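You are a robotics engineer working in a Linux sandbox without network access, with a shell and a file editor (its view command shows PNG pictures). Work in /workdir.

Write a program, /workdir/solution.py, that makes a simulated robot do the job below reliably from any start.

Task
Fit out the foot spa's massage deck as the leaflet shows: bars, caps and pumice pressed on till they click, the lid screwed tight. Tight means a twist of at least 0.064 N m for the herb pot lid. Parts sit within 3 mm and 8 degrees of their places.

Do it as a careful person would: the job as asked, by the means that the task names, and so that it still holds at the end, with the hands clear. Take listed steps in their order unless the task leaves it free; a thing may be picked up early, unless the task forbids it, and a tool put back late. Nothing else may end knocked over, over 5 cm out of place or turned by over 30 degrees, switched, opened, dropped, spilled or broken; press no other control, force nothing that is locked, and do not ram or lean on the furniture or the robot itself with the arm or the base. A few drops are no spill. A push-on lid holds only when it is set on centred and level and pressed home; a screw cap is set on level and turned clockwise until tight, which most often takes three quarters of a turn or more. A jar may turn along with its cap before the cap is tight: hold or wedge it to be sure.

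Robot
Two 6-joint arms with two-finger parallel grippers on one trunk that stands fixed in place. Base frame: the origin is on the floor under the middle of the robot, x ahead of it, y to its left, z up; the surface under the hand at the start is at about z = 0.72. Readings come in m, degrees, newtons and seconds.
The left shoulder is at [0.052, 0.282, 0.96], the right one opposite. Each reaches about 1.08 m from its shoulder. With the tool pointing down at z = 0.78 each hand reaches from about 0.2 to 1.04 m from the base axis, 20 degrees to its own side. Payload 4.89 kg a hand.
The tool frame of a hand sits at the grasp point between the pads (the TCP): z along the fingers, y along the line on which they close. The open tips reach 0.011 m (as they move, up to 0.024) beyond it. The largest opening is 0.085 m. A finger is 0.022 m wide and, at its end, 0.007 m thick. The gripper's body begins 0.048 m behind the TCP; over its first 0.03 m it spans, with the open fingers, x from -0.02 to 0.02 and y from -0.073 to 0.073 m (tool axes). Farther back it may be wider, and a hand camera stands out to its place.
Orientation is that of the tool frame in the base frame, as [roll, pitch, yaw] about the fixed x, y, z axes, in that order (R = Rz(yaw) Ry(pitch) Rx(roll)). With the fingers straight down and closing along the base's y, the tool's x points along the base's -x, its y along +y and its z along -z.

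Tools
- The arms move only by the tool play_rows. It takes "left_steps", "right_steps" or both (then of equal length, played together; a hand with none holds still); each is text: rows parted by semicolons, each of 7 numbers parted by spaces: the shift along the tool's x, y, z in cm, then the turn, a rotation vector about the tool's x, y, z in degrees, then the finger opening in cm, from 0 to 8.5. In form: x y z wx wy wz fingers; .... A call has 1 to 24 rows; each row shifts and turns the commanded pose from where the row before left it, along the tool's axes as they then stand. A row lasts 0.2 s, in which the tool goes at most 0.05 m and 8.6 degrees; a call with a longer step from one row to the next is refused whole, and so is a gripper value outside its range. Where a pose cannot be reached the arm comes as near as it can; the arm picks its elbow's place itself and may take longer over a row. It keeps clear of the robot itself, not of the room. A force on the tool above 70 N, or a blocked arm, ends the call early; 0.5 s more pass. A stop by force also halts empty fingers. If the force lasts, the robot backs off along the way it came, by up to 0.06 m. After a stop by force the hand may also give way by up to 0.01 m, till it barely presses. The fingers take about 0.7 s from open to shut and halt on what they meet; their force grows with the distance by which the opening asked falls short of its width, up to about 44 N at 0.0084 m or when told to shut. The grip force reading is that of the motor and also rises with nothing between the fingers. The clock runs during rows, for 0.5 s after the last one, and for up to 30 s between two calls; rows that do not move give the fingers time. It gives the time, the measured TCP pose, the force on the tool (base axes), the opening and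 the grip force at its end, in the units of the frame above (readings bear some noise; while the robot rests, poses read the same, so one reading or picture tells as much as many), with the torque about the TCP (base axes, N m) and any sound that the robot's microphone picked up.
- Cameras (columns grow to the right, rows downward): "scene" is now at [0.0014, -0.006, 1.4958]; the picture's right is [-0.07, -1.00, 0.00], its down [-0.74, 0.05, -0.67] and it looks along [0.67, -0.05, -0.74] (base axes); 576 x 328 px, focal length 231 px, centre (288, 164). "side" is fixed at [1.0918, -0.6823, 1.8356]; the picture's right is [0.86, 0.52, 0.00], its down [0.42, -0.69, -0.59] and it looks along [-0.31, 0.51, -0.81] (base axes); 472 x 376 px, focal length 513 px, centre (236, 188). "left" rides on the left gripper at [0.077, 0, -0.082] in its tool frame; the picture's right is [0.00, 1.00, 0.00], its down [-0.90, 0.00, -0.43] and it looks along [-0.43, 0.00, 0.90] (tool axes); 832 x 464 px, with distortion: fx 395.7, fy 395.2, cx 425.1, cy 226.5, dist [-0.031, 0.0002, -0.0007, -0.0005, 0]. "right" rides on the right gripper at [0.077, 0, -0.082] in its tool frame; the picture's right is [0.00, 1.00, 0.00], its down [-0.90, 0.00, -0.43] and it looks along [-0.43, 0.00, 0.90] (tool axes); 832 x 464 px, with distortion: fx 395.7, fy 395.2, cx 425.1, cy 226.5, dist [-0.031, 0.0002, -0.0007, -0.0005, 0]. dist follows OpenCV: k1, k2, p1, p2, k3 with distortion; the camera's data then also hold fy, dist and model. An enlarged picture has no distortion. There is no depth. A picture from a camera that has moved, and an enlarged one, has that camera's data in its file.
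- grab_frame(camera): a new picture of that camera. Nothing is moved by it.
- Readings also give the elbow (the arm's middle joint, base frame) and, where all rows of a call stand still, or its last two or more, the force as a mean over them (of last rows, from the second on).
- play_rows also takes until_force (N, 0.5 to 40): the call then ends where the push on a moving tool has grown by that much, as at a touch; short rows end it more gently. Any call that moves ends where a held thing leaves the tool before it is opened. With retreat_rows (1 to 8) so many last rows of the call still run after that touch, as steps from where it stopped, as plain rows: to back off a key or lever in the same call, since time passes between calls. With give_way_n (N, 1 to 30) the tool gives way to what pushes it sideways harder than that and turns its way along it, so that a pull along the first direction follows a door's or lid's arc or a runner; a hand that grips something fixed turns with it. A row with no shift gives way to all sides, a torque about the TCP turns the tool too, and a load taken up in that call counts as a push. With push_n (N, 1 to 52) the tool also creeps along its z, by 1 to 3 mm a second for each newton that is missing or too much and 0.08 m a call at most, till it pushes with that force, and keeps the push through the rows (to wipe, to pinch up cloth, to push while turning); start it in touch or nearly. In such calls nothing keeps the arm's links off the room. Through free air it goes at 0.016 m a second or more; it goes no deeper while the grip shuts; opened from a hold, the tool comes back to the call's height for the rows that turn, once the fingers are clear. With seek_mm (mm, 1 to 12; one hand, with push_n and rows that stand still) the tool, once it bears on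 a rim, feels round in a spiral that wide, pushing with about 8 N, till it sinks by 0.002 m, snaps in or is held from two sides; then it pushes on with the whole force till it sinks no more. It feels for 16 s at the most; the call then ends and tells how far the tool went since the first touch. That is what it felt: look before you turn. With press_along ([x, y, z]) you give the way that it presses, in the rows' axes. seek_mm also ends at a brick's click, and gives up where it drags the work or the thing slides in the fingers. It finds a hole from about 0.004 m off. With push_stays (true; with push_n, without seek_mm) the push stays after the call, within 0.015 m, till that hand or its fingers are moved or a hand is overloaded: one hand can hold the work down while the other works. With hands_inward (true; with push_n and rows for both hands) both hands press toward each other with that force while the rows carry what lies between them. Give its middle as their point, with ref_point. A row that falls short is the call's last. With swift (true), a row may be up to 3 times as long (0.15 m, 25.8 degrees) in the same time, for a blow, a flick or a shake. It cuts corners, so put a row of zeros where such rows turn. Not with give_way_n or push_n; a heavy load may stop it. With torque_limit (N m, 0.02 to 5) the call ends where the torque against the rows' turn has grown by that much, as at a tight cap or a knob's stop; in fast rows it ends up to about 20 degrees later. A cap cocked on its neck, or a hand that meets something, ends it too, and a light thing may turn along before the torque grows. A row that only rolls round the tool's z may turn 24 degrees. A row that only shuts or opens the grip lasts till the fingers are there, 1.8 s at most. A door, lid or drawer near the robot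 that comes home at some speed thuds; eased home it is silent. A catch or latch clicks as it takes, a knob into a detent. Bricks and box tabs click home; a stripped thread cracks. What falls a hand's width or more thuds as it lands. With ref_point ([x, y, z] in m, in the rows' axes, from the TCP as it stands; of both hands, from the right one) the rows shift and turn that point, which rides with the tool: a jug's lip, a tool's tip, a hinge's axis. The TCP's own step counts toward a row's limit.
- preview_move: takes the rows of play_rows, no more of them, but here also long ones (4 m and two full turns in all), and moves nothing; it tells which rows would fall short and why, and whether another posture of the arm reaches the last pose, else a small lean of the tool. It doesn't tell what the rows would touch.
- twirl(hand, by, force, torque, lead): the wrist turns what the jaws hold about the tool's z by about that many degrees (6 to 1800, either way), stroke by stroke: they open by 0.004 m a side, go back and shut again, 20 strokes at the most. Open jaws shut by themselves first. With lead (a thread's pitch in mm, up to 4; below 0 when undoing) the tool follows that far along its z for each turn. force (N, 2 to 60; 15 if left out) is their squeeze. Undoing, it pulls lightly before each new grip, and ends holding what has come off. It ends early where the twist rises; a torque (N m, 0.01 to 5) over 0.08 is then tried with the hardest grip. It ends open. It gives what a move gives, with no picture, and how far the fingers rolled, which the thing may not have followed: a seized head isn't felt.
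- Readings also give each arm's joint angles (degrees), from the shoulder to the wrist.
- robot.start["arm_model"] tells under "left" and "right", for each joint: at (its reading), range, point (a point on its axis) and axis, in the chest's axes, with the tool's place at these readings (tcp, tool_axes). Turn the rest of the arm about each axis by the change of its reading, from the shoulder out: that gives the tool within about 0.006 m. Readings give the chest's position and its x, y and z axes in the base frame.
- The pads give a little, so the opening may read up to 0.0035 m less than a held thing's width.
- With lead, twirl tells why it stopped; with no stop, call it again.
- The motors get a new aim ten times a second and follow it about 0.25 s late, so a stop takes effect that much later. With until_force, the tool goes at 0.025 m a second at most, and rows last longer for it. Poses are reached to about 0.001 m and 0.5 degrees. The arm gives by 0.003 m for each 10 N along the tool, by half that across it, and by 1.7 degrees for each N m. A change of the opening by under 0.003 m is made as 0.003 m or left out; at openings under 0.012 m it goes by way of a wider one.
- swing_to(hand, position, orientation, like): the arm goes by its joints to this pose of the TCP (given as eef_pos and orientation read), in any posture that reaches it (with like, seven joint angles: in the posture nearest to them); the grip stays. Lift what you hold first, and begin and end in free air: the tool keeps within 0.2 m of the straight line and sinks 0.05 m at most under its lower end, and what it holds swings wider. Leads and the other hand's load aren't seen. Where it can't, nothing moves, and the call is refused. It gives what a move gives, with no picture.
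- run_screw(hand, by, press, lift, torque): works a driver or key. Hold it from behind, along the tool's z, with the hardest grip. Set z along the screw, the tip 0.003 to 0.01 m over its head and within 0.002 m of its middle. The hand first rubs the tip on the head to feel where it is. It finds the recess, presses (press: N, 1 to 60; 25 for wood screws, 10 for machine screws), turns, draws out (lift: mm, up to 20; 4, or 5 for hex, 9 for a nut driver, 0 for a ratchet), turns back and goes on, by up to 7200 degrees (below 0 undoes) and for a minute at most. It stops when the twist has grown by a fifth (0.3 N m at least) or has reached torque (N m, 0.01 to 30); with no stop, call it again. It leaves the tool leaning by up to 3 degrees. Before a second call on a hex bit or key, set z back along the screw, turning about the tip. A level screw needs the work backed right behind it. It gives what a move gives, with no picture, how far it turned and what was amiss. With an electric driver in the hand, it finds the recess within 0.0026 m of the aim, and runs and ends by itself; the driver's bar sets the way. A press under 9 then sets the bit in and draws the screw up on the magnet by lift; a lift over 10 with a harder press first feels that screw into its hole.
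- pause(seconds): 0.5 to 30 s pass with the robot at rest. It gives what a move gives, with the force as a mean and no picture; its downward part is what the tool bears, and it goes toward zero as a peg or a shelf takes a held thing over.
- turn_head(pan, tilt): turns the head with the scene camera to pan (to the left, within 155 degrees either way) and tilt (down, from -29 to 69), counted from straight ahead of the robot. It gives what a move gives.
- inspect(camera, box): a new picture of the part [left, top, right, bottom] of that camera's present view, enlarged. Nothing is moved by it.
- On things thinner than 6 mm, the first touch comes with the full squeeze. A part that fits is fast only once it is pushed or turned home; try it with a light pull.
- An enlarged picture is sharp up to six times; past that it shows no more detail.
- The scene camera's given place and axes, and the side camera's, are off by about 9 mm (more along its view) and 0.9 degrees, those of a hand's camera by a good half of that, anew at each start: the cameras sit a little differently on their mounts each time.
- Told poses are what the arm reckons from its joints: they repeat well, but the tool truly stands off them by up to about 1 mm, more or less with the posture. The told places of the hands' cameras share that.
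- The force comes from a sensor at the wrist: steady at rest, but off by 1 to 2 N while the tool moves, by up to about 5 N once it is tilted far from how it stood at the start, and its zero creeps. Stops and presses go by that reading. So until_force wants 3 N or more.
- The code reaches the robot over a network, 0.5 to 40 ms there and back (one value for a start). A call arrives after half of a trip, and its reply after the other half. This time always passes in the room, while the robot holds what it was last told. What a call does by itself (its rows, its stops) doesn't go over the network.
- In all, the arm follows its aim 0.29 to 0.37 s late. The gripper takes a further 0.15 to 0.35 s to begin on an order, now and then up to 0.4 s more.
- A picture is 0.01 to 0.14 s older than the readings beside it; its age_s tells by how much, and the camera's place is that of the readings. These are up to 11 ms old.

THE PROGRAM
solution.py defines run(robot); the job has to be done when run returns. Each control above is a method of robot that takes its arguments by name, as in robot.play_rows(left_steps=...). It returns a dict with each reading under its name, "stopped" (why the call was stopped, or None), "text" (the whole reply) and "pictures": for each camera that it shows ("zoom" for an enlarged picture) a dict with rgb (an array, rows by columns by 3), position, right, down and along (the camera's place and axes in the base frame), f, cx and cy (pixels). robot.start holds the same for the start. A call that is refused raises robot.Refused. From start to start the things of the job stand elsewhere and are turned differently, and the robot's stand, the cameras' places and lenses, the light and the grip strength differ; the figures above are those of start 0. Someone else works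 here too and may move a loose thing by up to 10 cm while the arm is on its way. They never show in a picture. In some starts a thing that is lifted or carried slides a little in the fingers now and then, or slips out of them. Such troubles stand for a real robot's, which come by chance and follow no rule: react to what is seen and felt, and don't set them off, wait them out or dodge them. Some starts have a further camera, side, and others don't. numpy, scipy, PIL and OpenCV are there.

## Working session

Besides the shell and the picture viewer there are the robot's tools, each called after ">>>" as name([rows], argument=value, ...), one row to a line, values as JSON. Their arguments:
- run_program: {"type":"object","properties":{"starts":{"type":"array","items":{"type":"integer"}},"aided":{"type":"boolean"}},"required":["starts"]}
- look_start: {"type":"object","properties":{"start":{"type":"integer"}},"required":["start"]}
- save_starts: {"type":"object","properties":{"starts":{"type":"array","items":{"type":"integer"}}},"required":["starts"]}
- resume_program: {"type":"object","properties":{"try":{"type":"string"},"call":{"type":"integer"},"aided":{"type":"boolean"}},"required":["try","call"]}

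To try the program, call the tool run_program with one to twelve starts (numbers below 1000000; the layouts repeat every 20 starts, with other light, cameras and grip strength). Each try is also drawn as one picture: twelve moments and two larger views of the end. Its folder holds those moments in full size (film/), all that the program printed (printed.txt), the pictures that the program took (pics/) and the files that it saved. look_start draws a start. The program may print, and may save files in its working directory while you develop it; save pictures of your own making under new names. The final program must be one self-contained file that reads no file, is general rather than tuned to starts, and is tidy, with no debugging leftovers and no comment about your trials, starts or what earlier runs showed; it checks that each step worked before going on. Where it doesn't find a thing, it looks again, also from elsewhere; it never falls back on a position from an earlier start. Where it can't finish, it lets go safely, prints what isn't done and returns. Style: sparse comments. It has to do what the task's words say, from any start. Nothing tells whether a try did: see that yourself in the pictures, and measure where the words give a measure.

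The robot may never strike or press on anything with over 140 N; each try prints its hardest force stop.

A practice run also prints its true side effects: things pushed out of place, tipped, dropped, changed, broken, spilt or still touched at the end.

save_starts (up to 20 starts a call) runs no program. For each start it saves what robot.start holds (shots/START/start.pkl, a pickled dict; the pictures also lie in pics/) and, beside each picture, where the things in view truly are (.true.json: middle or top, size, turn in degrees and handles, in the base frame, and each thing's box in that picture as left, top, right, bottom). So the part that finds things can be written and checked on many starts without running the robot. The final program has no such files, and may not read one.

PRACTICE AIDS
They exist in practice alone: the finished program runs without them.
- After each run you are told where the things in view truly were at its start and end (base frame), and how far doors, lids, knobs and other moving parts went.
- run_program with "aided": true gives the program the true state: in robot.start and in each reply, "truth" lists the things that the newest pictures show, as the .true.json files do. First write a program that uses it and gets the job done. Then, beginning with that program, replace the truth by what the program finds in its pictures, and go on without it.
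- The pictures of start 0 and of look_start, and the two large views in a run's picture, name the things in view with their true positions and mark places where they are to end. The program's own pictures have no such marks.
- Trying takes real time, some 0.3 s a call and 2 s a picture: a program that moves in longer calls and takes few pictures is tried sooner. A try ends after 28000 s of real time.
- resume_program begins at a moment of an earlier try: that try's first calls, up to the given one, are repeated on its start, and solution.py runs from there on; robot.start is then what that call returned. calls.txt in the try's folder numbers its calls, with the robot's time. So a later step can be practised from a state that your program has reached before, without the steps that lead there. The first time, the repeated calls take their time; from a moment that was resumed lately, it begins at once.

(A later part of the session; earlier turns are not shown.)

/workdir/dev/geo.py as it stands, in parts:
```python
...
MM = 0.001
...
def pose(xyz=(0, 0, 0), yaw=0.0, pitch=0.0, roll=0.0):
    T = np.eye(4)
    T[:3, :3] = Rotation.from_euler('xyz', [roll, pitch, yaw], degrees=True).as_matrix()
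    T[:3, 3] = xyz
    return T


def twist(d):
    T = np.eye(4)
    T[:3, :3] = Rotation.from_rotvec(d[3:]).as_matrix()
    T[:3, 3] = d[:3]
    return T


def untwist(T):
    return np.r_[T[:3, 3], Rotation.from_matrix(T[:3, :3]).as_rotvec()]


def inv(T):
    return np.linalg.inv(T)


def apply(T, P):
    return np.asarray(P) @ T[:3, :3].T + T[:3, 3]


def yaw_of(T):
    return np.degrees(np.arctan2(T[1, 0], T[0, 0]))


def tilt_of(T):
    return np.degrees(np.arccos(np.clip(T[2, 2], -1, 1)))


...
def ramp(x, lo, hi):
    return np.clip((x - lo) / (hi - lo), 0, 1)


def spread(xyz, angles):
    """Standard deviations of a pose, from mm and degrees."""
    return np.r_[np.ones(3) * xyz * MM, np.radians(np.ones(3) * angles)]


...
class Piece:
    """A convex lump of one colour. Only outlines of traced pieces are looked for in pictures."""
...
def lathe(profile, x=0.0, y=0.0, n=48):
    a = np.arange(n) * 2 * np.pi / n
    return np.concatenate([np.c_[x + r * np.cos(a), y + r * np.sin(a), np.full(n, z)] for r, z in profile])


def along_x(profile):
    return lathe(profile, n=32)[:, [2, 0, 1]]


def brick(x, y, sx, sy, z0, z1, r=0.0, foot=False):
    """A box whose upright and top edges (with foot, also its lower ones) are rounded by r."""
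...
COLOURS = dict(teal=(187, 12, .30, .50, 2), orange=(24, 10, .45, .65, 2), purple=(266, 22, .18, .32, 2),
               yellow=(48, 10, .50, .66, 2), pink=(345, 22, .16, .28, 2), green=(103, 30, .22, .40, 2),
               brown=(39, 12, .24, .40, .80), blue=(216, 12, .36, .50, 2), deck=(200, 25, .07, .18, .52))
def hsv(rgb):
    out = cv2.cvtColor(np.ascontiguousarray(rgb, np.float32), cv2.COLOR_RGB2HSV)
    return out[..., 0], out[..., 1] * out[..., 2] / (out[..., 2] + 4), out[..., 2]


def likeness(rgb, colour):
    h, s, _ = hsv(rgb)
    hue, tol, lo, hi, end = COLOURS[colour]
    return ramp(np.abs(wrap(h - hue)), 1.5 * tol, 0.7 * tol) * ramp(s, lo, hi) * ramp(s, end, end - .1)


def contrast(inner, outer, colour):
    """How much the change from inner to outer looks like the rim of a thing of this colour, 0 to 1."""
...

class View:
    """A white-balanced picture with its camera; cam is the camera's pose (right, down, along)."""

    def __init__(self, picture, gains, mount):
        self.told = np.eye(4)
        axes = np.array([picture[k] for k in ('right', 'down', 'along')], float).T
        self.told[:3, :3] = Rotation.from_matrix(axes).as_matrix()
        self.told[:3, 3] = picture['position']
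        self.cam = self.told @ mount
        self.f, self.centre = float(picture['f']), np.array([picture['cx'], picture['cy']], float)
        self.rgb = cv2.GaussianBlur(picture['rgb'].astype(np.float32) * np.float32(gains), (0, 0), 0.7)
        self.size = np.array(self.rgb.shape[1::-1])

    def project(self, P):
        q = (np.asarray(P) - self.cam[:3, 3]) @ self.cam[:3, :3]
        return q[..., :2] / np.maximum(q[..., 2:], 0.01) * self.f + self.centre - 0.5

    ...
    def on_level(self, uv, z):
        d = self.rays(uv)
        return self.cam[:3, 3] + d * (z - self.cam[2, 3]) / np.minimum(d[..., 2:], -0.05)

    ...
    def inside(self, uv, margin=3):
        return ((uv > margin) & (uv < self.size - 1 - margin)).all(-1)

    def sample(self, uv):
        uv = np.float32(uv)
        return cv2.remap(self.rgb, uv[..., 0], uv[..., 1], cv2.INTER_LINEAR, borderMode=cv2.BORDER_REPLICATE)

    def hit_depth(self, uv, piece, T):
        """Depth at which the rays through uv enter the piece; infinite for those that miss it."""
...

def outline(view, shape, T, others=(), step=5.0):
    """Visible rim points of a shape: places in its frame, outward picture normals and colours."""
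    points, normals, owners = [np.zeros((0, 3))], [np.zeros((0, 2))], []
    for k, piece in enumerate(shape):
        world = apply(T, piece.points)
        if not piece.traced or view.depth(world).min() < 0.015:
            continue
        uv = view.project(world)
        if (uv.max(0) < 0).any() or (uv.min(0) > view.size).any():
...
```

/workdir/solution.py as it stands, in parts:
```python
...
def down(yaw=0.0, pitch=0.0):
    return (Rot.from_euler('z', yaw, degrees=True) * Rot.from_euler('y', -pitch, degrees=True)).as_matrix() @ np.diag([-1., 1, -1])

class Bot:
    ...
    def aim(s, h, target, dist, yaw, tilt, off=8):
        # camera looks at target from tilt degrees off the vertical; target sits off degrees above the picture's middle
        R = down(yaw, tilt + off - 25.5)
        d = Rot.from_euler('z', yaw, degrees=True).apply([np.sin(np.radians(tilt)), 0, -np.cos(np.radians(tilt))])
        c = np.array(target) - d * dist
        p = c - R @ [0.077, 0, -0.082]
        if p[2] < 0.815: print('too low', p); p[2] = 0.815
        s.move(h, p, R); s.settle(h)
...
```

View /workdir/pics/m1.png

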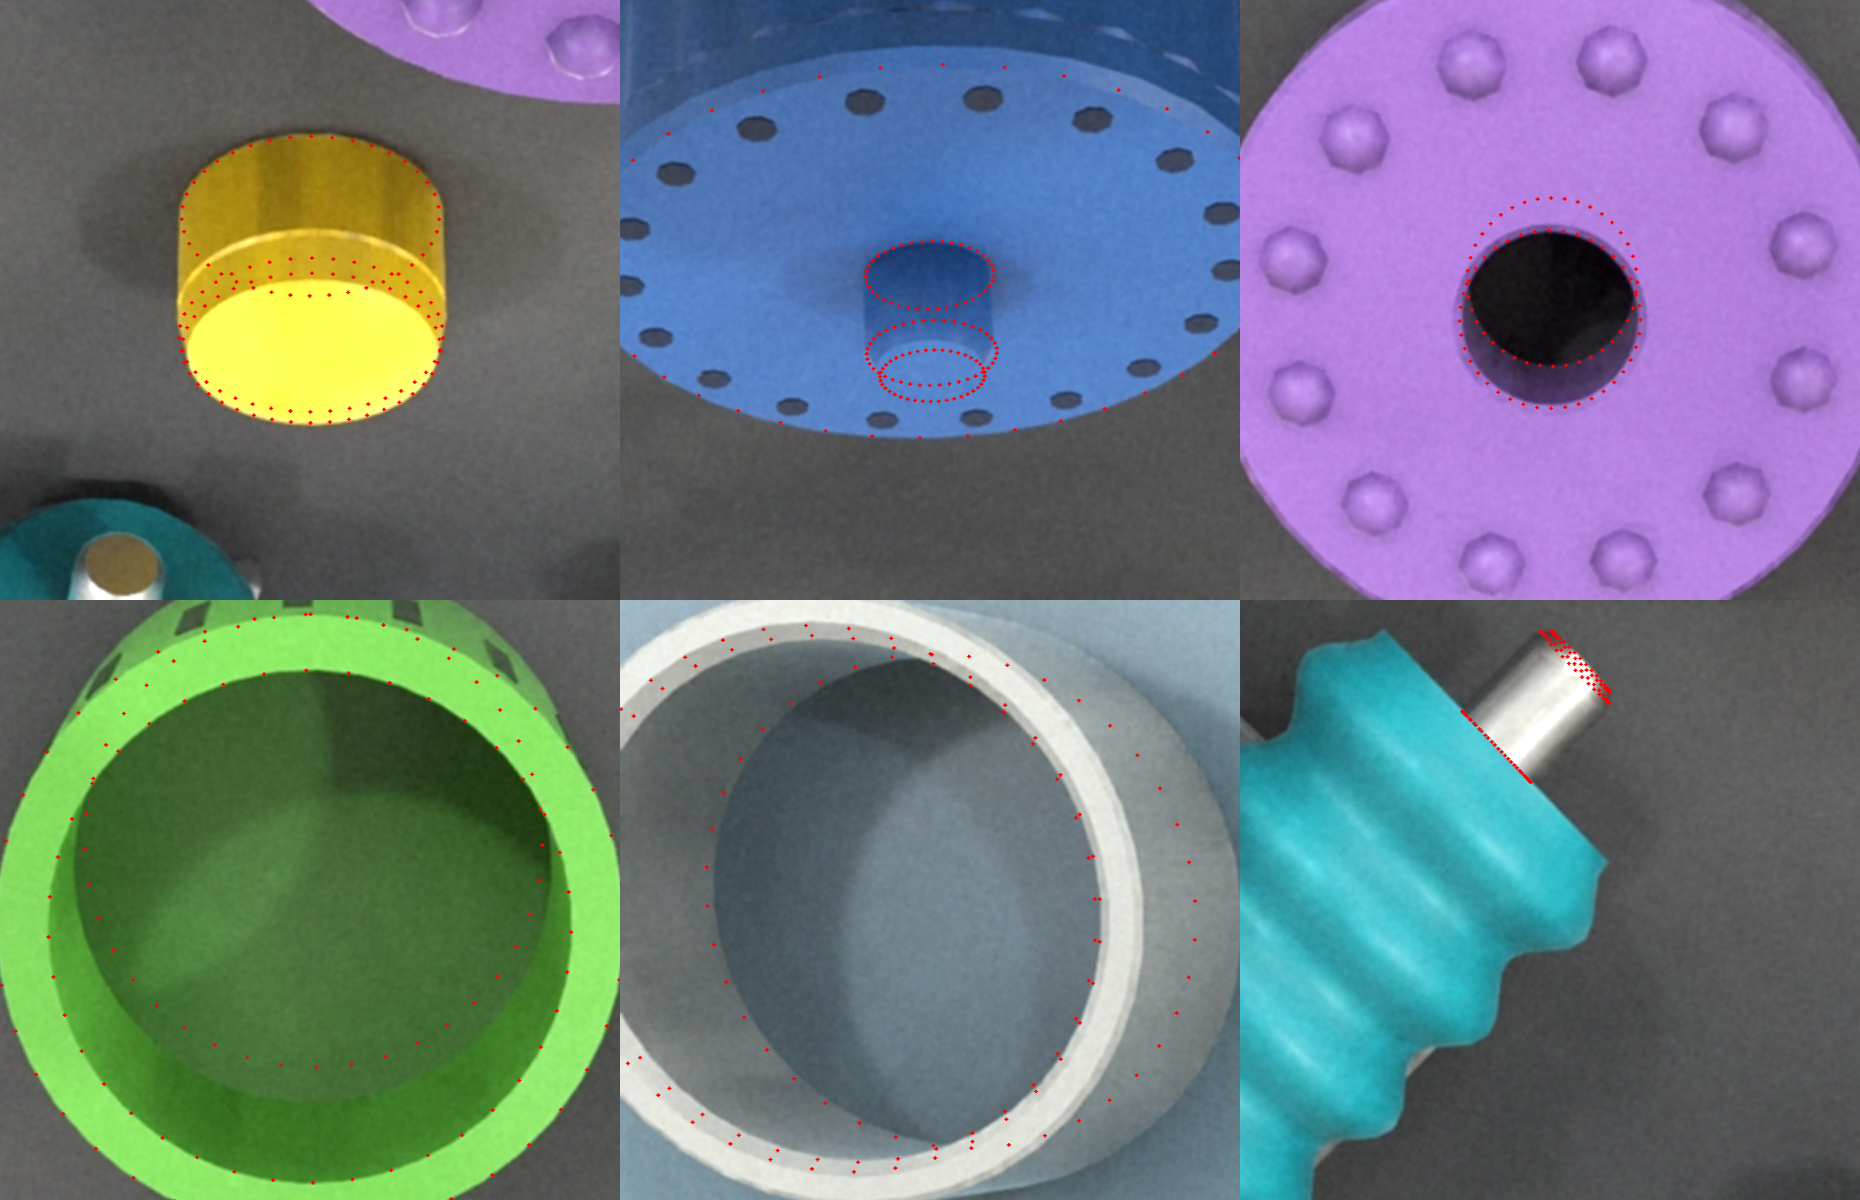

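```bash
cd /workdir; mkdir -p src; python3 - <<'EOF'
s=open('dev/geo.py').read()
a=s.index("def outline(view"); 
head=s[:a]
head=head.replace("""        self.cam = self.told @ mount
""","""        self.cam, self.hand = self.told @ mount, self.told @ inv(CAMERA)
""")
head=head.replace("""class View:""","""# The hand frame is the tool frame with x and z reversed, so that z is up when the fingers point down.
FLIP = np.diag([-1.0, 1.0, -1.0, 1.0])
CAMERA = pose((-0.077, 0, 0.0813)) @ pose(pitch=-25.5) @ pose(yaw=90, roll=180)


class View:""")
open('src/a_geo.py','w').write(head.rstrip()+'\n')
EOF
cat > src/b_models.py <<'EOF'


# ---------------------------------------------------------------- the kit

class Kind:
    """A sort of part, in mm. Its frame lies at the middle of its foot, and the fingers close along its y."""

    def __init__(self, name, shape, size, tips, entry, squeeze=5.0, shift=0.0, rough=0.5, clicks=False):
        self.name, self.shape, self.colour = name, shape, shape[0].colour
        self.length, self.width, self.height = (v * MM for v in size)
        self.round = size[0] == size[1]
        self.tips = tips * MM        # height of the fingertips over the foot
        self.shift = shift * MM      # of the grip from the middle, along x
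        self.entry = entry * MM      # way down from first meeting the seat to home
        self.squeeze, self.rough, self.clicks = squeeze * MM, rough * MM, clicks


def roller(colour, profiles):
    axle = along_x([(3.2, -38.5), (3.2, 38.5)])
    return [Piece(colour, along_x(p) + [0, 0, 12.7]) for p in profiles] + [Piece('steel', axle + [0, 0, 12.7], False)]


RIB = [(10.3, -4.43), (12.3, -1.48), (13.05, 0), (12.3, 1.48), (10.3, 4.43)]
RIBBED = Kind('ribbed roller', roller('teal', [[(r, x + 8.86 * i) for r, x in RIB] for i in range(-3, 4)]),
              (62, 26, 26), tips=6, entry=20.5)
STUDDED = Kind('studded roller', roller('orange', [[(10.1, -31), (11.1, -30), (11.1, 30), (10.1, 31)]]),
               (62, 26, 26), tips=6, entry=20.5, rough=2.2)
BAR = Kind('keeper bar', [Piece('grey', brick(0, 0, 144, 16, 9.9, 10))]
           + [Piece('hole', lathe([(3.5, 9.95), (3.5, 10.05)], x, 0, 24)) for x in (-62, 62)]
           + [Piece('side', brick(0, 0, 144, 16, 0, 9.9), False)],
           (144, 16, 10), tips=2.5, entry=8, shift=-23, squeeze=8, clicks=True)
DISC = Kind('heel disc', [Piece('purple', lathe([(24, 0), (24, 11.8), (23.4, 12.5)]))], (48, 48, 13), tips=3, entry=22)
CAP = Kind('disc cap', [Piece('yellow', lathe([(9, 0), (9, 8), (8.4, 11.8), (4, 13.5), (0.5, 14)], n=32))],
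           (18, 18, 14), tips=2.5, entry=8.6, clicks=True)
PAD = Kind('toe pad', [Piece('pink', brick(0, 0, 40, 34, -0.2, 16.3, 1.5, True))], (40, 34, 17), tips=7.5, entry=5, squeeze=3)
BASKET = Kind('herb basket', [Piece('green', lathe([(18.7, 0), (19.5, 0.9), (19.5, 29.5)]))],
              (39, 39, 30), tips=20.5, entry=18, squeeze=3)
BLOCK = Kind('herb block', [Piece('brown', lathe([(13.3, 0), (14, 0.8), (14, 22.3), (12.7, 23.6)]))],
             (28, 28, 24), tips=14, entry=20, squeeze=3)
LID = Kind('lid', [Piece('blue', lathe([(28, 0), (28, 30.3), (27, 32.2)])), Piece('blue', lathe([(4.8, 32), (4.8, 40.5)], n=16))],
           (56, 56, 32), tips=18, entry=32, squeeze=6)
PUMICE = Kind('pumice', [Piece('grey', lathe([(19, 0), (19, 9), (18.5, 13.7), (14, 18.7), (1, 21.3)]))],
              (38, 38, 21), tips=2.5, entry=8.5, clicks=True)
KINDS = [STUDDED, RIBBED, BAR, DISC, CAP, PAD, BASKET, BLOCK, LID, PUMICE]


def deck_shape():
    """The deck's frame lies on the mat under the middle rail, with y toward the heel spindles."""
    white = []
    for x in (-80, 0, 80):
        white.append(brick(x, 0, 16, 144, 14, 27.7, 1))
        white += [brick(x, y, 16, size, 26.7, 38.6, 1) for y, size in ((-61, 22), (-23, 38), (23, 38), (61, 22))]
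        white += [lathe([(3.3, 38.6), (3.3, 44.5), (2.3, 46.5)], x, y, 16) for y in (-62, 62)]
    for k in (-1, 1):
        white.append(lathe([(5.55, 14), (5.55, 26.6), (5, 27.1)], 46 * k, 108, 24))
        white.append(lathe([(3.6, 27.1), (3.6, 33.7), (2.6, 35.7)], 46 * k, 108, 16))
        white += [brick(66 * k + j * 19.3, -107, 2.8, 47.4, 14, 18.8, 0.5) for j in (-1, 1)]
        white += [brick(66 * k, -107 + j * 22.3, 41.4, 2.8, 14, 18.8, 0.5) for j in (-1, 1)]
    white.append(lathe([(23.8, 14), (23.8, 31.2), (23.1, 31.9)], 0, -141))
    return [Piece('deck', brick(0, -15, 190, 320, 1.4, 14, 4.3, True))] + [Piece('white', p) for p in white]


DECK = deck_shape()
PLATE = pose((0, -0.015, 0))


def leaflet_steps():
    """The leaflet's steps in their order, each a list of (kind, pose on the deck)."""
    def seat(kind, x, y, z, yaw=0):
        return kind, pose(np.array([x, y, z]) * MM, yaw)

    return [[seat(RIBBED if y else STUDDED, x, y, 18.2) for x in (40, -40) for y in (0, -46, 46)],
            [seat(BAR, x, 0, 38.6, 90) for x in (80, 0, -80)],
            [seat(DISC, x, 108, 14) for x in (46, -46)],
            [seat(CAP, x, 108, 27.1) for x in (46, -46)],
            [seat(PAD, x, -107, 14, 90) for x in (66, -66)],
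            [seat(BASKET, 0, -141, 14)],
            [seat(BLOCK, 0, -141, 24)],
            [seat(LID, 0, -141, 19)],
            [seat(PUMICE, 0, -141, 51)]]


def tip_depth(opening):
    """How far the fingertips reach beyond the TCP; they swing on an arc."""
    return np.sqrt(0.057 ** 2 - (opening / 2 - 0.0065) ** 2) - 0.0332


def finger_boxes(opening):
    """Half depth in x and ranges of y and z, in mm, of the links of one finger and of the hand's body."""
    w, tip = opening / 2 / MM, -tip_depth(opening) / MM
    return [(11, w, w + 6.5, tip, tip + 37), (7.5, w + 6.5, w + 13.5, tip + 7, tip + 45),
            (15, w + 1, w + 19, tip + 36, 60), (20, 0, min(w + 42, 75), 48, 80), (9, w + 15, min(w + 40, 75), tip + 42, 60)]


def gripper_shape(opening):
    pieces = []
    w, tip = opening / 2 / MM, -tip_depth(opening) / MM
    pad = [(k * (6 + 5 * np.sin(a)), tip + 5 - 5 * np.cos(a)) for k in (-1, 1) for a in np.radians(range(0, 91, 15))]
    pad += [(-11, tip + 37), (11, tip + 37)]
    for k in (-1, 1):
        pieces.append(Piece('black', [(x, k * y, z) for x, z in pad for y in (w, w + 1.5)]))
        pieces.append(Piece('black', [(x, k * y, z) for x, z in pad for y in (w + 1.5, w + 6.5)], False))
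        pieces += [Piece('black', brick(0, k * (y0 + y1) / 2, 2 * x, y1 - y0, z0, z1), False)
                   for x, y0, y1, z0, z1 in finger_boxes(opening)[1:]]
    return pieces


def gripper_points(opening):
    """Points on the lower and outer faces of the fingers, the hand's body and its camera."""
    boxes = finger_boxes(opening)
    points = [(a, k * b, c) for x, y0, y1, z0, z1 in boxes for k in (-1, 1)
              for a in np.linspace(-x, x, 5) for b in (y0, y1) for c in (z0, z0 + 7, z0 + 16)]
    points += [(a, b, c) for a in (-100, -60) for b in (-25, 25) for c in (62, 105)]
    points += [(50 * np.cos(a), 50 * np.sin(a), c) for a in np.arange(8) * np.pi / 4 for c in (90, 200)]
    return np.array(points) * MM
EOF
cat > src/c_vision.py <<'EOF'


# ---------------------------------------------------------------- fitting shapes to pictures

def outline(view, shape, T, others=(), step=5.0):
    """Visible rim points of a shape (in its frame), their outward normals and colours, and the share in sight."""
    points, normals, owners, total = [np.zeros((0, 3))], [np.zeros((0, 2))], [], 1
    for k, piece in enumerate(shape):
        world = apply(T, piece.points)
        if not piece.traced or view.depth(world).min() < 0.03:
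            continue
        uv = view.project(world)
        a = cv2.convexHull(np.float32(uv), returnPoints=False)[:, 0]
        b = np.roll(a, -1)
        edge = uv[b] - uv[a]
        length = np.linalg.norm(edge, axis=1) + 1e-9
        ends = np.cumsum(length)
        at = np.arange(0.3 * step, ends[-1], step)
        i = np.searchsorted(ends, at)
        t = 1 - (ends[i] - at) / length[i]
        za, zb = view.depth(world[a[i]]), view.depth(world[b[i]])
        t = (t * za / (t * za + (1 - t) * zb))[:, None]
        points.append(piece.points[a[i]] * (1 - t) + piece.points[b[i]] * t)
        normals.append(edge[i, ::-1] * [1, -1] / length[i, None])
        owners += [k] * len(i)
    points, normals, owners = np.concatenate(points), np.concatenate(normals), np.array(owners, int)
    world = apply(T, points)
    uv, depth = view.project(world), view.depth(world)
    colours = np.array([piece.colour for piece in shape])[owners]
    both = np.concatenate([uv + 2 * normals, uv - 2 * normals])
    keep = np.ones(len(uv), bool)
    for k, piece in enumerate(shape):
        out, within = np.split(view.hit_depth(both, piece, T), 2)
        same = colours == piece.colour
        hidden = (np.minimum(out, within) < depth - 1.5 * MM) & ~same & (colours != 'hole')
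        keep &= ~(hidden | (np.isfinite(out) & same)) | (owners == k)
    total = max(keep.sum(), 1)
    keep &= view.inside(uv)
    for pieces, where in others:
        for piece in pieces:
            out, within = np.split(view.hit_depth(both, piece, where), 2)
            keep &= ~((within < depth) | (out < depth - 12 * MM) | (np.isfinite(out) & (colours == piece.colour)))
    return points[keep], normals[keep], colours[keep], keep.sum() / total


def find_edges(view, world, normals, colours, reach):
    """For each rim point, the offset in pixels along its normal to the rim in the picture, and its strength."""
    n = int(np.ceil(reach))
    offsets = np.arange(-n - 4, n + 5)
    line = view.project(world)[:, None] + offsets[None, :, None] * normals[:, None]
    aside = normals[:, None, ::-1] * [1, -1]
    profile = sum(view.sample(line + k * aside) for k in (-1.5, 0, 1.5)) / 3
    inner = (profile[:, 1:-7] + profile[:, 2:-6]) / 2
    outer = (profile[:, 6:-2] + profile[:, 7:-1]) / 2
    score = np.zeros(inner.shape[:2])
    for colour in set(colours):
        score[colours == colour] = contrast(inner[colours == colour], outer[colours == colour], colour)
    score *= view.inside(line[:, 4:-4], 2)
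    slope = np.linalg.norm(profile[:, 2:] - profile[:, :-2], axis=2)
    left, mid, right = slope[:, 2:-4], slope[:, 3:-3], slope[:, 4:-2]
    peak = (mid >= left) & (mid >= right)
    best = np.argmax(score * (0.6 + 0.4 * peak) * (1 - 0.3 * (offsets[4:-4] / n) ** 2), axis=1)
    rows = np.arange(len(best))
    bend = np.minimum((left + right - 2 * mid)[rows, best], -1e-3)
    fine = np.clip(0.5 * (left - right)[rows, best] / bend, -1, 1)
    return best - n + fine, score[rows, best]


def rim_equations(view, rim, T, reach, frame):
    """Gaps (m) between a rim and the picture's edges, their rates per twist in frame, and their weights."""
    points, normals, colours, _ = rim
    world = apply(T, points)
    q = apply(inv(view.cam), world)
    scale = view.f / q[:, 2]
    offset, strength = find_edges(view, world, normals, colours, np.clip(reach * np.median(scale), 2.5, 70))
    g = np.c_[normals, -(normals * q[:, :2]).sum(1) / q[:, 2]] @ view.cam[:3, :3].T @ frame[:3, :3]
    return offset / scale, np.c_[g, np.cross(apply(inv(frame), world), g)], strength * (strength > 0.25)


def robust_solve(gaps, rates, weights, soft, sigma, pull):
    """Least squares that discounts gaps well over soft, with a prior of the given spread around pull."""
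    x = np.zeros(len(sigma))
    for width in (4, 2, 1, 1, 1):
        w = weights / (1 + ((gaps - rates @ x) / (soft * width)) ** 2) / max(soft * 2, 0.3 * MM) ** 2
        x = np.linalg.solve((rates.T * w) @ rates + np.diag(sigma ** -2), (rates.T * w) @ gaps + pull * sigma ** -2)
    return x


class Fit:
    """A shape fitted to a picture: its pose, the share of its rim in sight and the share of that which matches."""

    def __init__(self, view, shape, T, sigma, others=(), reach=4 * MM, rough=0.5 * MM, prior=None):
        prior = T if prior is None else prior
        self.pose, self.seen, self.match, self.holes, self.count = T, 0.0, 0.0, 0.0, 0
        pixel = max(view.depth(T[:3, 3]), 0.05) / view.f
        last = max(0.8 * MM, 2.5 * pixel)
        reaches = [reach, *np.geomspace(max(reach, last), last, 5)]
        for k, reach in enumerate(reaches):
            if k in (0, 3):
                rim = outline(view, shape, T, others, np.clip(1.5 * MM / pixel, 3, 6))
            if len(rim[0]) < 10:
                return
            gaps, rates, weights = rim_equations(view, rim, T, reach, T)
            T = T @ twist(robust_solve(gaps, rates, weights, reach / 5, sigma, untwist(inv(T) @ prior)))
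        gaps, _, weights = rim_equations(view, rim, T, last + rough, T)
        good = (weights > 0) & (np.abs(gaps) < rough + 0.7 * pixel)
        holes = rim[2] == 'hole'
        self.pose, self.seen, self.match, self.count = T, rim[3], good.mean(), good.sum()
        self.holes = good[holes].mean() if holes.any() else 0.0
        self.rms = np.median(np.abs(gaps[good])) / MM if good.any() else 9  #D
        view.marks.append((apply(T, rim[0]), good))  #D


def calibrate(views, deck, fingers):
    """The camera's place on its mount and the deck's pose, from views of the deck and of the open fingers."""
    mount = np.eye(4)
    for reach in np.array([10, 10, 8, 6, 4, 3, 2, 1.5, 1.2]) * MM:
        blocks = []
        for view in views:
            view.cam = view.told @ mount
            for shape, T, others in ((DECK, deck, [(fingers, view.hand)]), (fingers, view.hand, ())):
                rim = outline(view, shape, T, others, 6)
                if len(rim[0]):
                    gaps, rates, weights = rim_equations(view, rim, T, reach, view.cam)
                    to_deck = inv(deck) @ view.cam
                    force = rates[:, :3] @ to_deck[:3, :3].T
                    moment = rates[:, 3:] @ to_deck[:3, :3].T + np.cross(to_deck[:3, 3], force)
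                    blocks.append((gaps, np.c_[-rates, np.c_[force, moment] * (shape is DECK)], weights))
        gaps, rates, weights = (np.concatenate(column) for column in zip(*blocks))
        x = robust_solve(gaps, rates, weights, reach / 4, np.r_[spread(8, 1.5), spread(20, [0.01, 0.01, 5])],
                         np.r_[-untwist(mount), np.zeros(6)])
        mount, deck = mount @ twist(x[:6]), deck @ twist(x[6:])
    for view in views:
        view.cam = view.told @ mount
    return mount, deck, np.mean((weights > 0) & (np.abs(gaps) < 0.8 * MM))


# ---------------------------------------------------------------- finding things

CELL = 2 * MM


def white_balance(rgb):
    """Gains that make the dark, dull parts of a picture (mat and fingers) grey."""
    _, s, v = hsv(rgb)
    dull = (s < 0.25) & (v > 30) & (v < 0.6 * np.percentile(v, 90))
    grey = rgb[dull].mean(0) if dull.sum() > 2000 else np.ones(3)
    return grey.mean() / grey


def covered(view, things):
    mask = np.zeros(view.rgb.shape[:2], np.uint8)
    for shape, T in things:
        for piece in shape:
            world = apply(T, piece.points)
            if view.depth(world).min() > 0.012:
                cv2.fillConvexPoly(mask, cv2.convexHull(np.int32(view.project(world).round())), 1)
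    return cv2.dilate(mask, np.ones((3, 3), np.uint8))


def footprint(length, width, yaw, is_round):
    """A kernel that averages over a footprint and subtracts a band round it."""
    n = int((np.hypot(length, width) / 2 + 0.014) / CELL)
    x, y = np.mgrid[-n:n + 1, -n:n + 1] * CELL
    c, s = np.cos(np.radians(yaw)), np.sin(np.radians(yaw))
    box = np.maximum(np.abs(c * x + s * y) - length / 2, np.abs(c * y - s * x) - width / 2)
    gap = np.hypot(x, y) - width / 2 if is_round else box
    core, band = gap < -0.001, (gap > 0.004) & (gap < 0.012)
    return np.float32(core / core.sum() - 0.7 * band / band.sum())


def guesses(view, colour, length, width, z, blanked, most=8):
    """Poses at height z where the picture, seen from above, shows a patch of this colour and size."""
    corners = view.on_level(view.size * np.array([[0, 0], [0, 1], [1, 0], [1, 1]]), z)[:, :2]
    low, high = np.maximum(corners.min(0), view.cam[:2, 3] - 0.6), np.minimum(corners.max(0), view.cam[:2, 3] + 0.6)
    x, y = np.meshgrid(np.arange(low[0], high[0], CELL), np.arange(low[1], high[1], CELL), indexing='ij')
    uv = np.float32(view.project(np.dstack([x, y, np.full_like(x, z)])))
    rgb = view.sample(uv)
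    if colour in COLOURS:
        mask = likeness(rgb, colour)
    else:
        _, s, v = hsv(rgb)
        step = np.log((v + 8) / (cv2.medianBlur(np.uint8(np.clip(v, 0, 255)), 41) + 8.0))
        mask = ramp(s, 0.3, 0.2) * np.maximum(ramp(step, 0.15, 0.4), ramp(-step, 0.06, 0.2) * (v > 70))
    mask = np.float32(mask * view.inside(uv, 1) * (1 - cv2.remap(blanked, uv, None, cv2.INTER_NEAREST)))
    if mask.sum() * CELL ** 2 < 0.3 * length * width:
        return []
    yaws = [0] if length == width else np.arange(0, 180, 6 if length > 0.1 else 15)
    scores = np.array([cv2.filter2D(mask, -1, footprint(length, width, a, length == width),
                                    borderType=cv2.BORDER_CONSTANT) for a in yaws])
    best, found = scores.max(0), []
    while len(found) < most and best.max() > 0.4:
        i = np.unravel_index(best.argmax(), best.shape)
        T = pose((x[i], y[i], z), yaws[scores[(slice(None), *i)].argmax()])
        local = np.abs(np.dstack([x - x[i], y - y[i]]) @ T[:2, :2])
        best[(local[..., 0] < 0.7 * length) & (local[..., 1] < 0.8 * width + 0.004)] = 0
        found.append(T)
    return found


def raised(T, dz):
    return pose((0, 0, dz)) @ T


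def find_deck(view, level, fingers):
    others = [(fingers, view.hand)]
    fits = []
    for T in guesses(view, 'deck', 0.32, 0.19, level + 0.014, covered(view, others), 2):
        for turn in (90, -90):
            start = raised(T, -0.014) @ pose(yaw=turn) @ inv(PLATE)
            plate = Fit(view, DECK[:1], start, spread(25, [1, 1, 8]), others, 25 * MM)
            fits.append(Fit(view, DECK, plate.pose, spread(10, [1, 1, 2]), others, 5 * MM))
    best = max(fits, key=lambda fit: fit.count, default=None)
    return best.pose if best and best.match > 0.45 and best.seen > 0.5 else None


def fit_loose(view, kind, guess, others, level):
    """The pose of a part that stands about at guess, or None if the picture doesn't bear it out."""
    turn = 0.01 if kind.round else 12
    turns = (0, 45, 90, 135) if kind is PAD else (0,)
    fits = [Fit(view, kind.shape, guess @ pose(yaw=a), spread([10, 10, 1], [0.01, 0.01, turn]), others, 9 * MM, kind.rough)
            for a in turns]
    fit = max(fits, key=lambda f: f.match)
    if fit.match < 0.8:
        free = Fit(view, kind.shape, fit.pose, spread([10, 10, 12], [0.01, 0.01, turn]), others, 4 * MM, kind.rough)
        if free.match > fit.match + 0.1 and -0.016 < free.pose[2, 3] - level < 0.055:
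            fit = free
    view.notes.append((kind.name, round(fit.match, 2), round(fit.seen, 2), round(fit.holes, 2), (fit.pose[:3, 3] / MM).round(1).tolist()))  #D
    if fit.match < 0.65 or fit.seen < 0.55 or (kind is BAR and fit.holes < 0.5):
        return None
    return fit.pose
EOF
cat > src/d_arm.py <<'EOF'


# ---------------------------------------------------------------- the arms

WIDE = 0.085


class Arm:
    def __init__(self, robot, side):
        self.robot, self.side, self.reading = robot, side, robot.start
        self.aim, self.asked = self.hand(), WIDE
        self.mount, self.gains, self.calibrated = np.eye(4), None, False
        model = robot.start['arm_model'][side]
        points, axis = np.array(model['point'], float), np.array(model['axis'][1], float)
        flat = points - np.outer(points @ axis, axis)
        self.base = points[0] + robot.start['chest position']
        self.offset = (points[5] - points[0]) @ axis
        self.span = np.linalg.norm(flat[3] - flat[1]) + np.linalg.norm(flat[4] - flat[3])
        self.wrist = np.linalg.norm(np.cross(points[6] - points[5], model['axis'][6]))
        self.tool = abs((points[5] - model['tcp']) @ model['axis'][6])
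        self.rest = pose(self.base + [0.38, np.sign(self.base[1]) * 0.12, 0.08])

    def read(self, name):
        return self.reading[f'{self.side}_{name}']

    def hand(self):
        roll, pitch, yaw = self.read('orientation')
        return pose(self.read('eef_pos'), yaw, pitch, roll) @ FLIP

    def holds(self):
        return self.read('gripper_force') > 6 and self.read('width') > 0.006

    def spare_reach(self, T):
        """How much farther the arm could stretch with the hand at T; below zero if it can't get there."""
        p = T[:3, 3] + self.tool * T[:3, 2] - self.base
        radius = np.hypot(*p[:2])
        if radius < 0.3:
            return -1.0
        bearing = np.arctan2(p[1], p[0]) - np.arcsin(self.offset / radius)
        if abs(yaw_of(T) - np.degrees(bearing)) > 160 or abs(yaw_of(T)) > 150:
            return -1.0
        across = np.array([-np.sin(bearing), np.cos(bearing), 0])
        ahead = np.cross(across, T[:3, 2])
        return self.span - np.linalg.norm(p - self.offset * across - self.wrist * ahead / np.linalg.norm(ahead))

    def drawn_in(self, T, spare=0.02):
        """T, moved toward the arm's base as far as needed to be in easy reach."""
        way = (self.base - T[:3, 3]) * [1, 1, 0]
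        way *= 0.01 / np.linalg.norm(way)
        for _ in range(40):
            if not -1 < self.spare_reach(T) < spare:
                break
            T = pose(way) @ T
        return T

    def play(self, path, **options):
        """Takes the hand through the poses of path, one a row. False if it was stopped on the way."""
        for first in range(0, len(path), 24):
            poses = [self.aim] + path[first:first + 24]
            rows = [[*untwist(FLIP @ inv(a) @ b @ FLIP) / spread(10, 1), self.asked * 100] for a, b in zip(poses, poses[1:])]
            text = '; '.join(' '.join(f'{v:.4f}' for v in row) for row in rows)
            self.reading = self.robot.play_rows(**{f'{self.side}_steps': text}, **options)
            self.aim = poses[-1]
            extra(self.reading)  #D
            if self.reading['stopped'] or 'push_n' in options:
                self.aim = self.hand()
            if self.reading['stopped']:
                return False
        if np.linalg.norm(self.aim[:3, 3] - self.hand()[:3, 3]) > 4 * MM:
            log('off aim', self.aim[:3, 3], self.hand()[:3, 3])  #D
        return True

    def line(self, T, stride, eased):
        a, b = (np.r_[P[:3, 3], Rotation.from_matrix(P[:3, :3]).as_euler('xyz', True)[::-1]] for P in (self.aim, T))
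        n = max(np.linalg.norm(b[:3] - a[:3]) / stride, np.abs(b[3:] - a[3:]).sum() / 8)
        n = int(np.ceil(1.5 * n if eased else n)) + eased
        t = np.linspace(0, 1, max(n, 1) + 1)[1:]
        return [pose(v[:3], *v[3:]) for v in a + np.outer(t * t * (3 - 2 * t) if eased else t, b - a)]

    def go(self, T, settle=1, stride=0.045):
        return self.play(self.line(T, stride, True) + [T] * settle)

    def feel(self, T, force, stride=2 * MM):
        """Goes slowly toward T; False if it met something."""
        return self.play(self.line(T, stride, False), until_force=force)

    def push(self, force, rows, **options):
        self.play([self.aim] * rows, push_n=force, **options)

    def grip(self, opening, wait=1):
        self.asked = float(np.clip(opening, 0, WIDE))
        self.play([self.aim] * (1 + wait))

    def fingers(self):
        return gripper_shape(self.read('width'))

    def look(self, point=None, radius=0.0):
        """A picture of the hand camera's whole view, or enlarged to a ball round point."""
        box = np.array([0, 0, 832, 464])
        if point is not None:
            q = apply(inv(self.hand() @ CAMERA @ self.mount), point)
            half = np.clip(radius * 396 / q[2], 40, 232) * np.array([832 / 464, 1])
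            middle = np.clip(q[:2] / q[2] * 396 + [425, 226], half, box[2:] - half)
            box = np.r_[middle - half, middle + half]
        picture = self.robot.inspect(camera=self.side, box=[int(round(v)) for v in box])['pictures']['zoom']
        if self.gains is None:
            self.gains = white_balance(picture['rgb'])
        view = View(picture, self.gains, self.mount)
        keep(self, view, picture)  #D
        return view
EOF
cat > src/z_debug.py <<'EOF'


import pickle, time, os
np.set_printoptions(precision=4, suppress=True, linewidth=220)
KEPT, STATE = [], {'calls': 0, 'clock': 0}
KNOWN = {'stopped', 'text', 'clock', 'pictures', 'chest position', 'chest axes', 'head pan, tilt', 'truth'}
_init = View.__init__
def _new(self, *a):
    _init(self, *a); self.marks = []; self.notes = []
View.__init__ = _new
def log(*a):
    print('[%5.0f #%d]' % (STATE['clock'], len(KEPT) - 1), *a, flush=True)
def extra(r):
    STATE['clock'] = r.get('clock', STATE['clock'])
    more = [l for l in r['text'].split('\n') if not l.startswith(('left_', 'right_', 'left j', 'right j', 'clock', 'chest', 'head pan', 'truth'))]
    more = [l.replace('the force on the tool changed by as much as was asked; the commanded pose now lies on the row\'s line, as far along as the tool got', 'touch') for l in more]
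    if more: log('   ~', ' | '.join(more)[:400])
def flush():
    for k in KEPT:
        v = k.pop('view', None)
        if v is not None:
            k['marks'] = [(v.project(P).astype(np.float16), g) for P, g in v.marks]; k['notes'] = v.notes
def keep(arm, view, picture):
    for k in KEPT[:-8]:
        v = k.pop('view', None)
        if v is not None:
            k['marks'] = [(v.project(P).astype(np.float16), g) for P, g in v.marks]; k['notes'] = v.notes
    KEPT.append(dict(view=view, side=arm.side, gains=arm.gains, mount=arm.mount, width=arm.read('width'), hand=arm.hand(),
                     pic={k: v for k, v in picture.items() if k != 'rgb'}, clock=STATE['clock'], ctx=pickle.dumps(STATE.get('ctx', lambda: None)())))
def dump():
    flush(); pickle.dump(KEPT, open('kept.pkl', 'wb'))
EOF
cat > build.py <<'EOF'
import sys, glob, re
final = '--final' in sys.argv
main = [a for a in sys.argv[1:] if not a.startswith('--')]
files = sorted(glob.glob('/workdir/src/[a-y]_*.py')) + ([] if final else ['/workdir/src/z_debug.py']) + main
s = ''.join(open(f).read() for f in files)
if final: s = ''.join(l for l in s.splitlines(True) if not l.rstrip().endswith('#D'))
compile(s, 'solution.py', 'exec')
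open('/workdir/solution.py', 'w').write(s)
if not final: open('/workdir/dev/lib.py', 'w').write(s)
EOF
cat > dev/x_cal.py <<'EOF'


def run(robot):
    arms = [Arm(robot, s) for s in ('left', 'right')]
    fingers = gripper_shape(0.0852)
    deck = None
    for arm in arms[::-1]:
        other = arms[1 - arms.index(arm)]
        other.go(other.rest)
        sgn = np.sign(arm.base[1])
        arm.go(pose((0.55, 0.12 * sgn, 1.08)), 2)
        v = arm.look()
        d = find_deck(v, 0.725, fingers)
        log(arm.side, 'deck', d is not None and (d[:3, 3], yaw_of(d), tilt_of(d)))
        deck = pose(d[:3, 3], yaw_of(d)); views = [v]
        for yaw, h, pitch in ((70, .15, 0), (0, .11, 0), (-70, .15, 0), (-40, .13, 25), (40, .13, 25)):
            c = apply(deck, (0, -0.015, 0))
            T = arm.drawn_in(pose(c + [0, 0, h], yaw * -sgn) @ pose((-0.02 - pitch * .003, 0, 0), pitch=-pitch))
            arm.go(T, 2); views.append(arm.look())
        for n in (4, 6):
            mount, D, q = calibrate(views[:n], deck, fingers)
            log(n, 'mount', untwist(mount) / spread(1, 1), 'deck', D[:3, 3] / MM, yaw_of(D), q)
    dump()
EOF
python3 build.py dev/x_cal.py; python3 -c "
import sys; sys.path.insert(0,'dev'); from lib import *; print(CAMERA.round(3)); print(len(gripper_shape(.05)), len(gripper_points(.05)))"
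```

```text
[[ 0.     0.903  0.431 -0.077]
 [ 1.    -0.    -0.     0.   ]
 [ 0.     0.431 -0.903  0.081]
 [ 0.     0.     0.     1.   ]]
12 324
```

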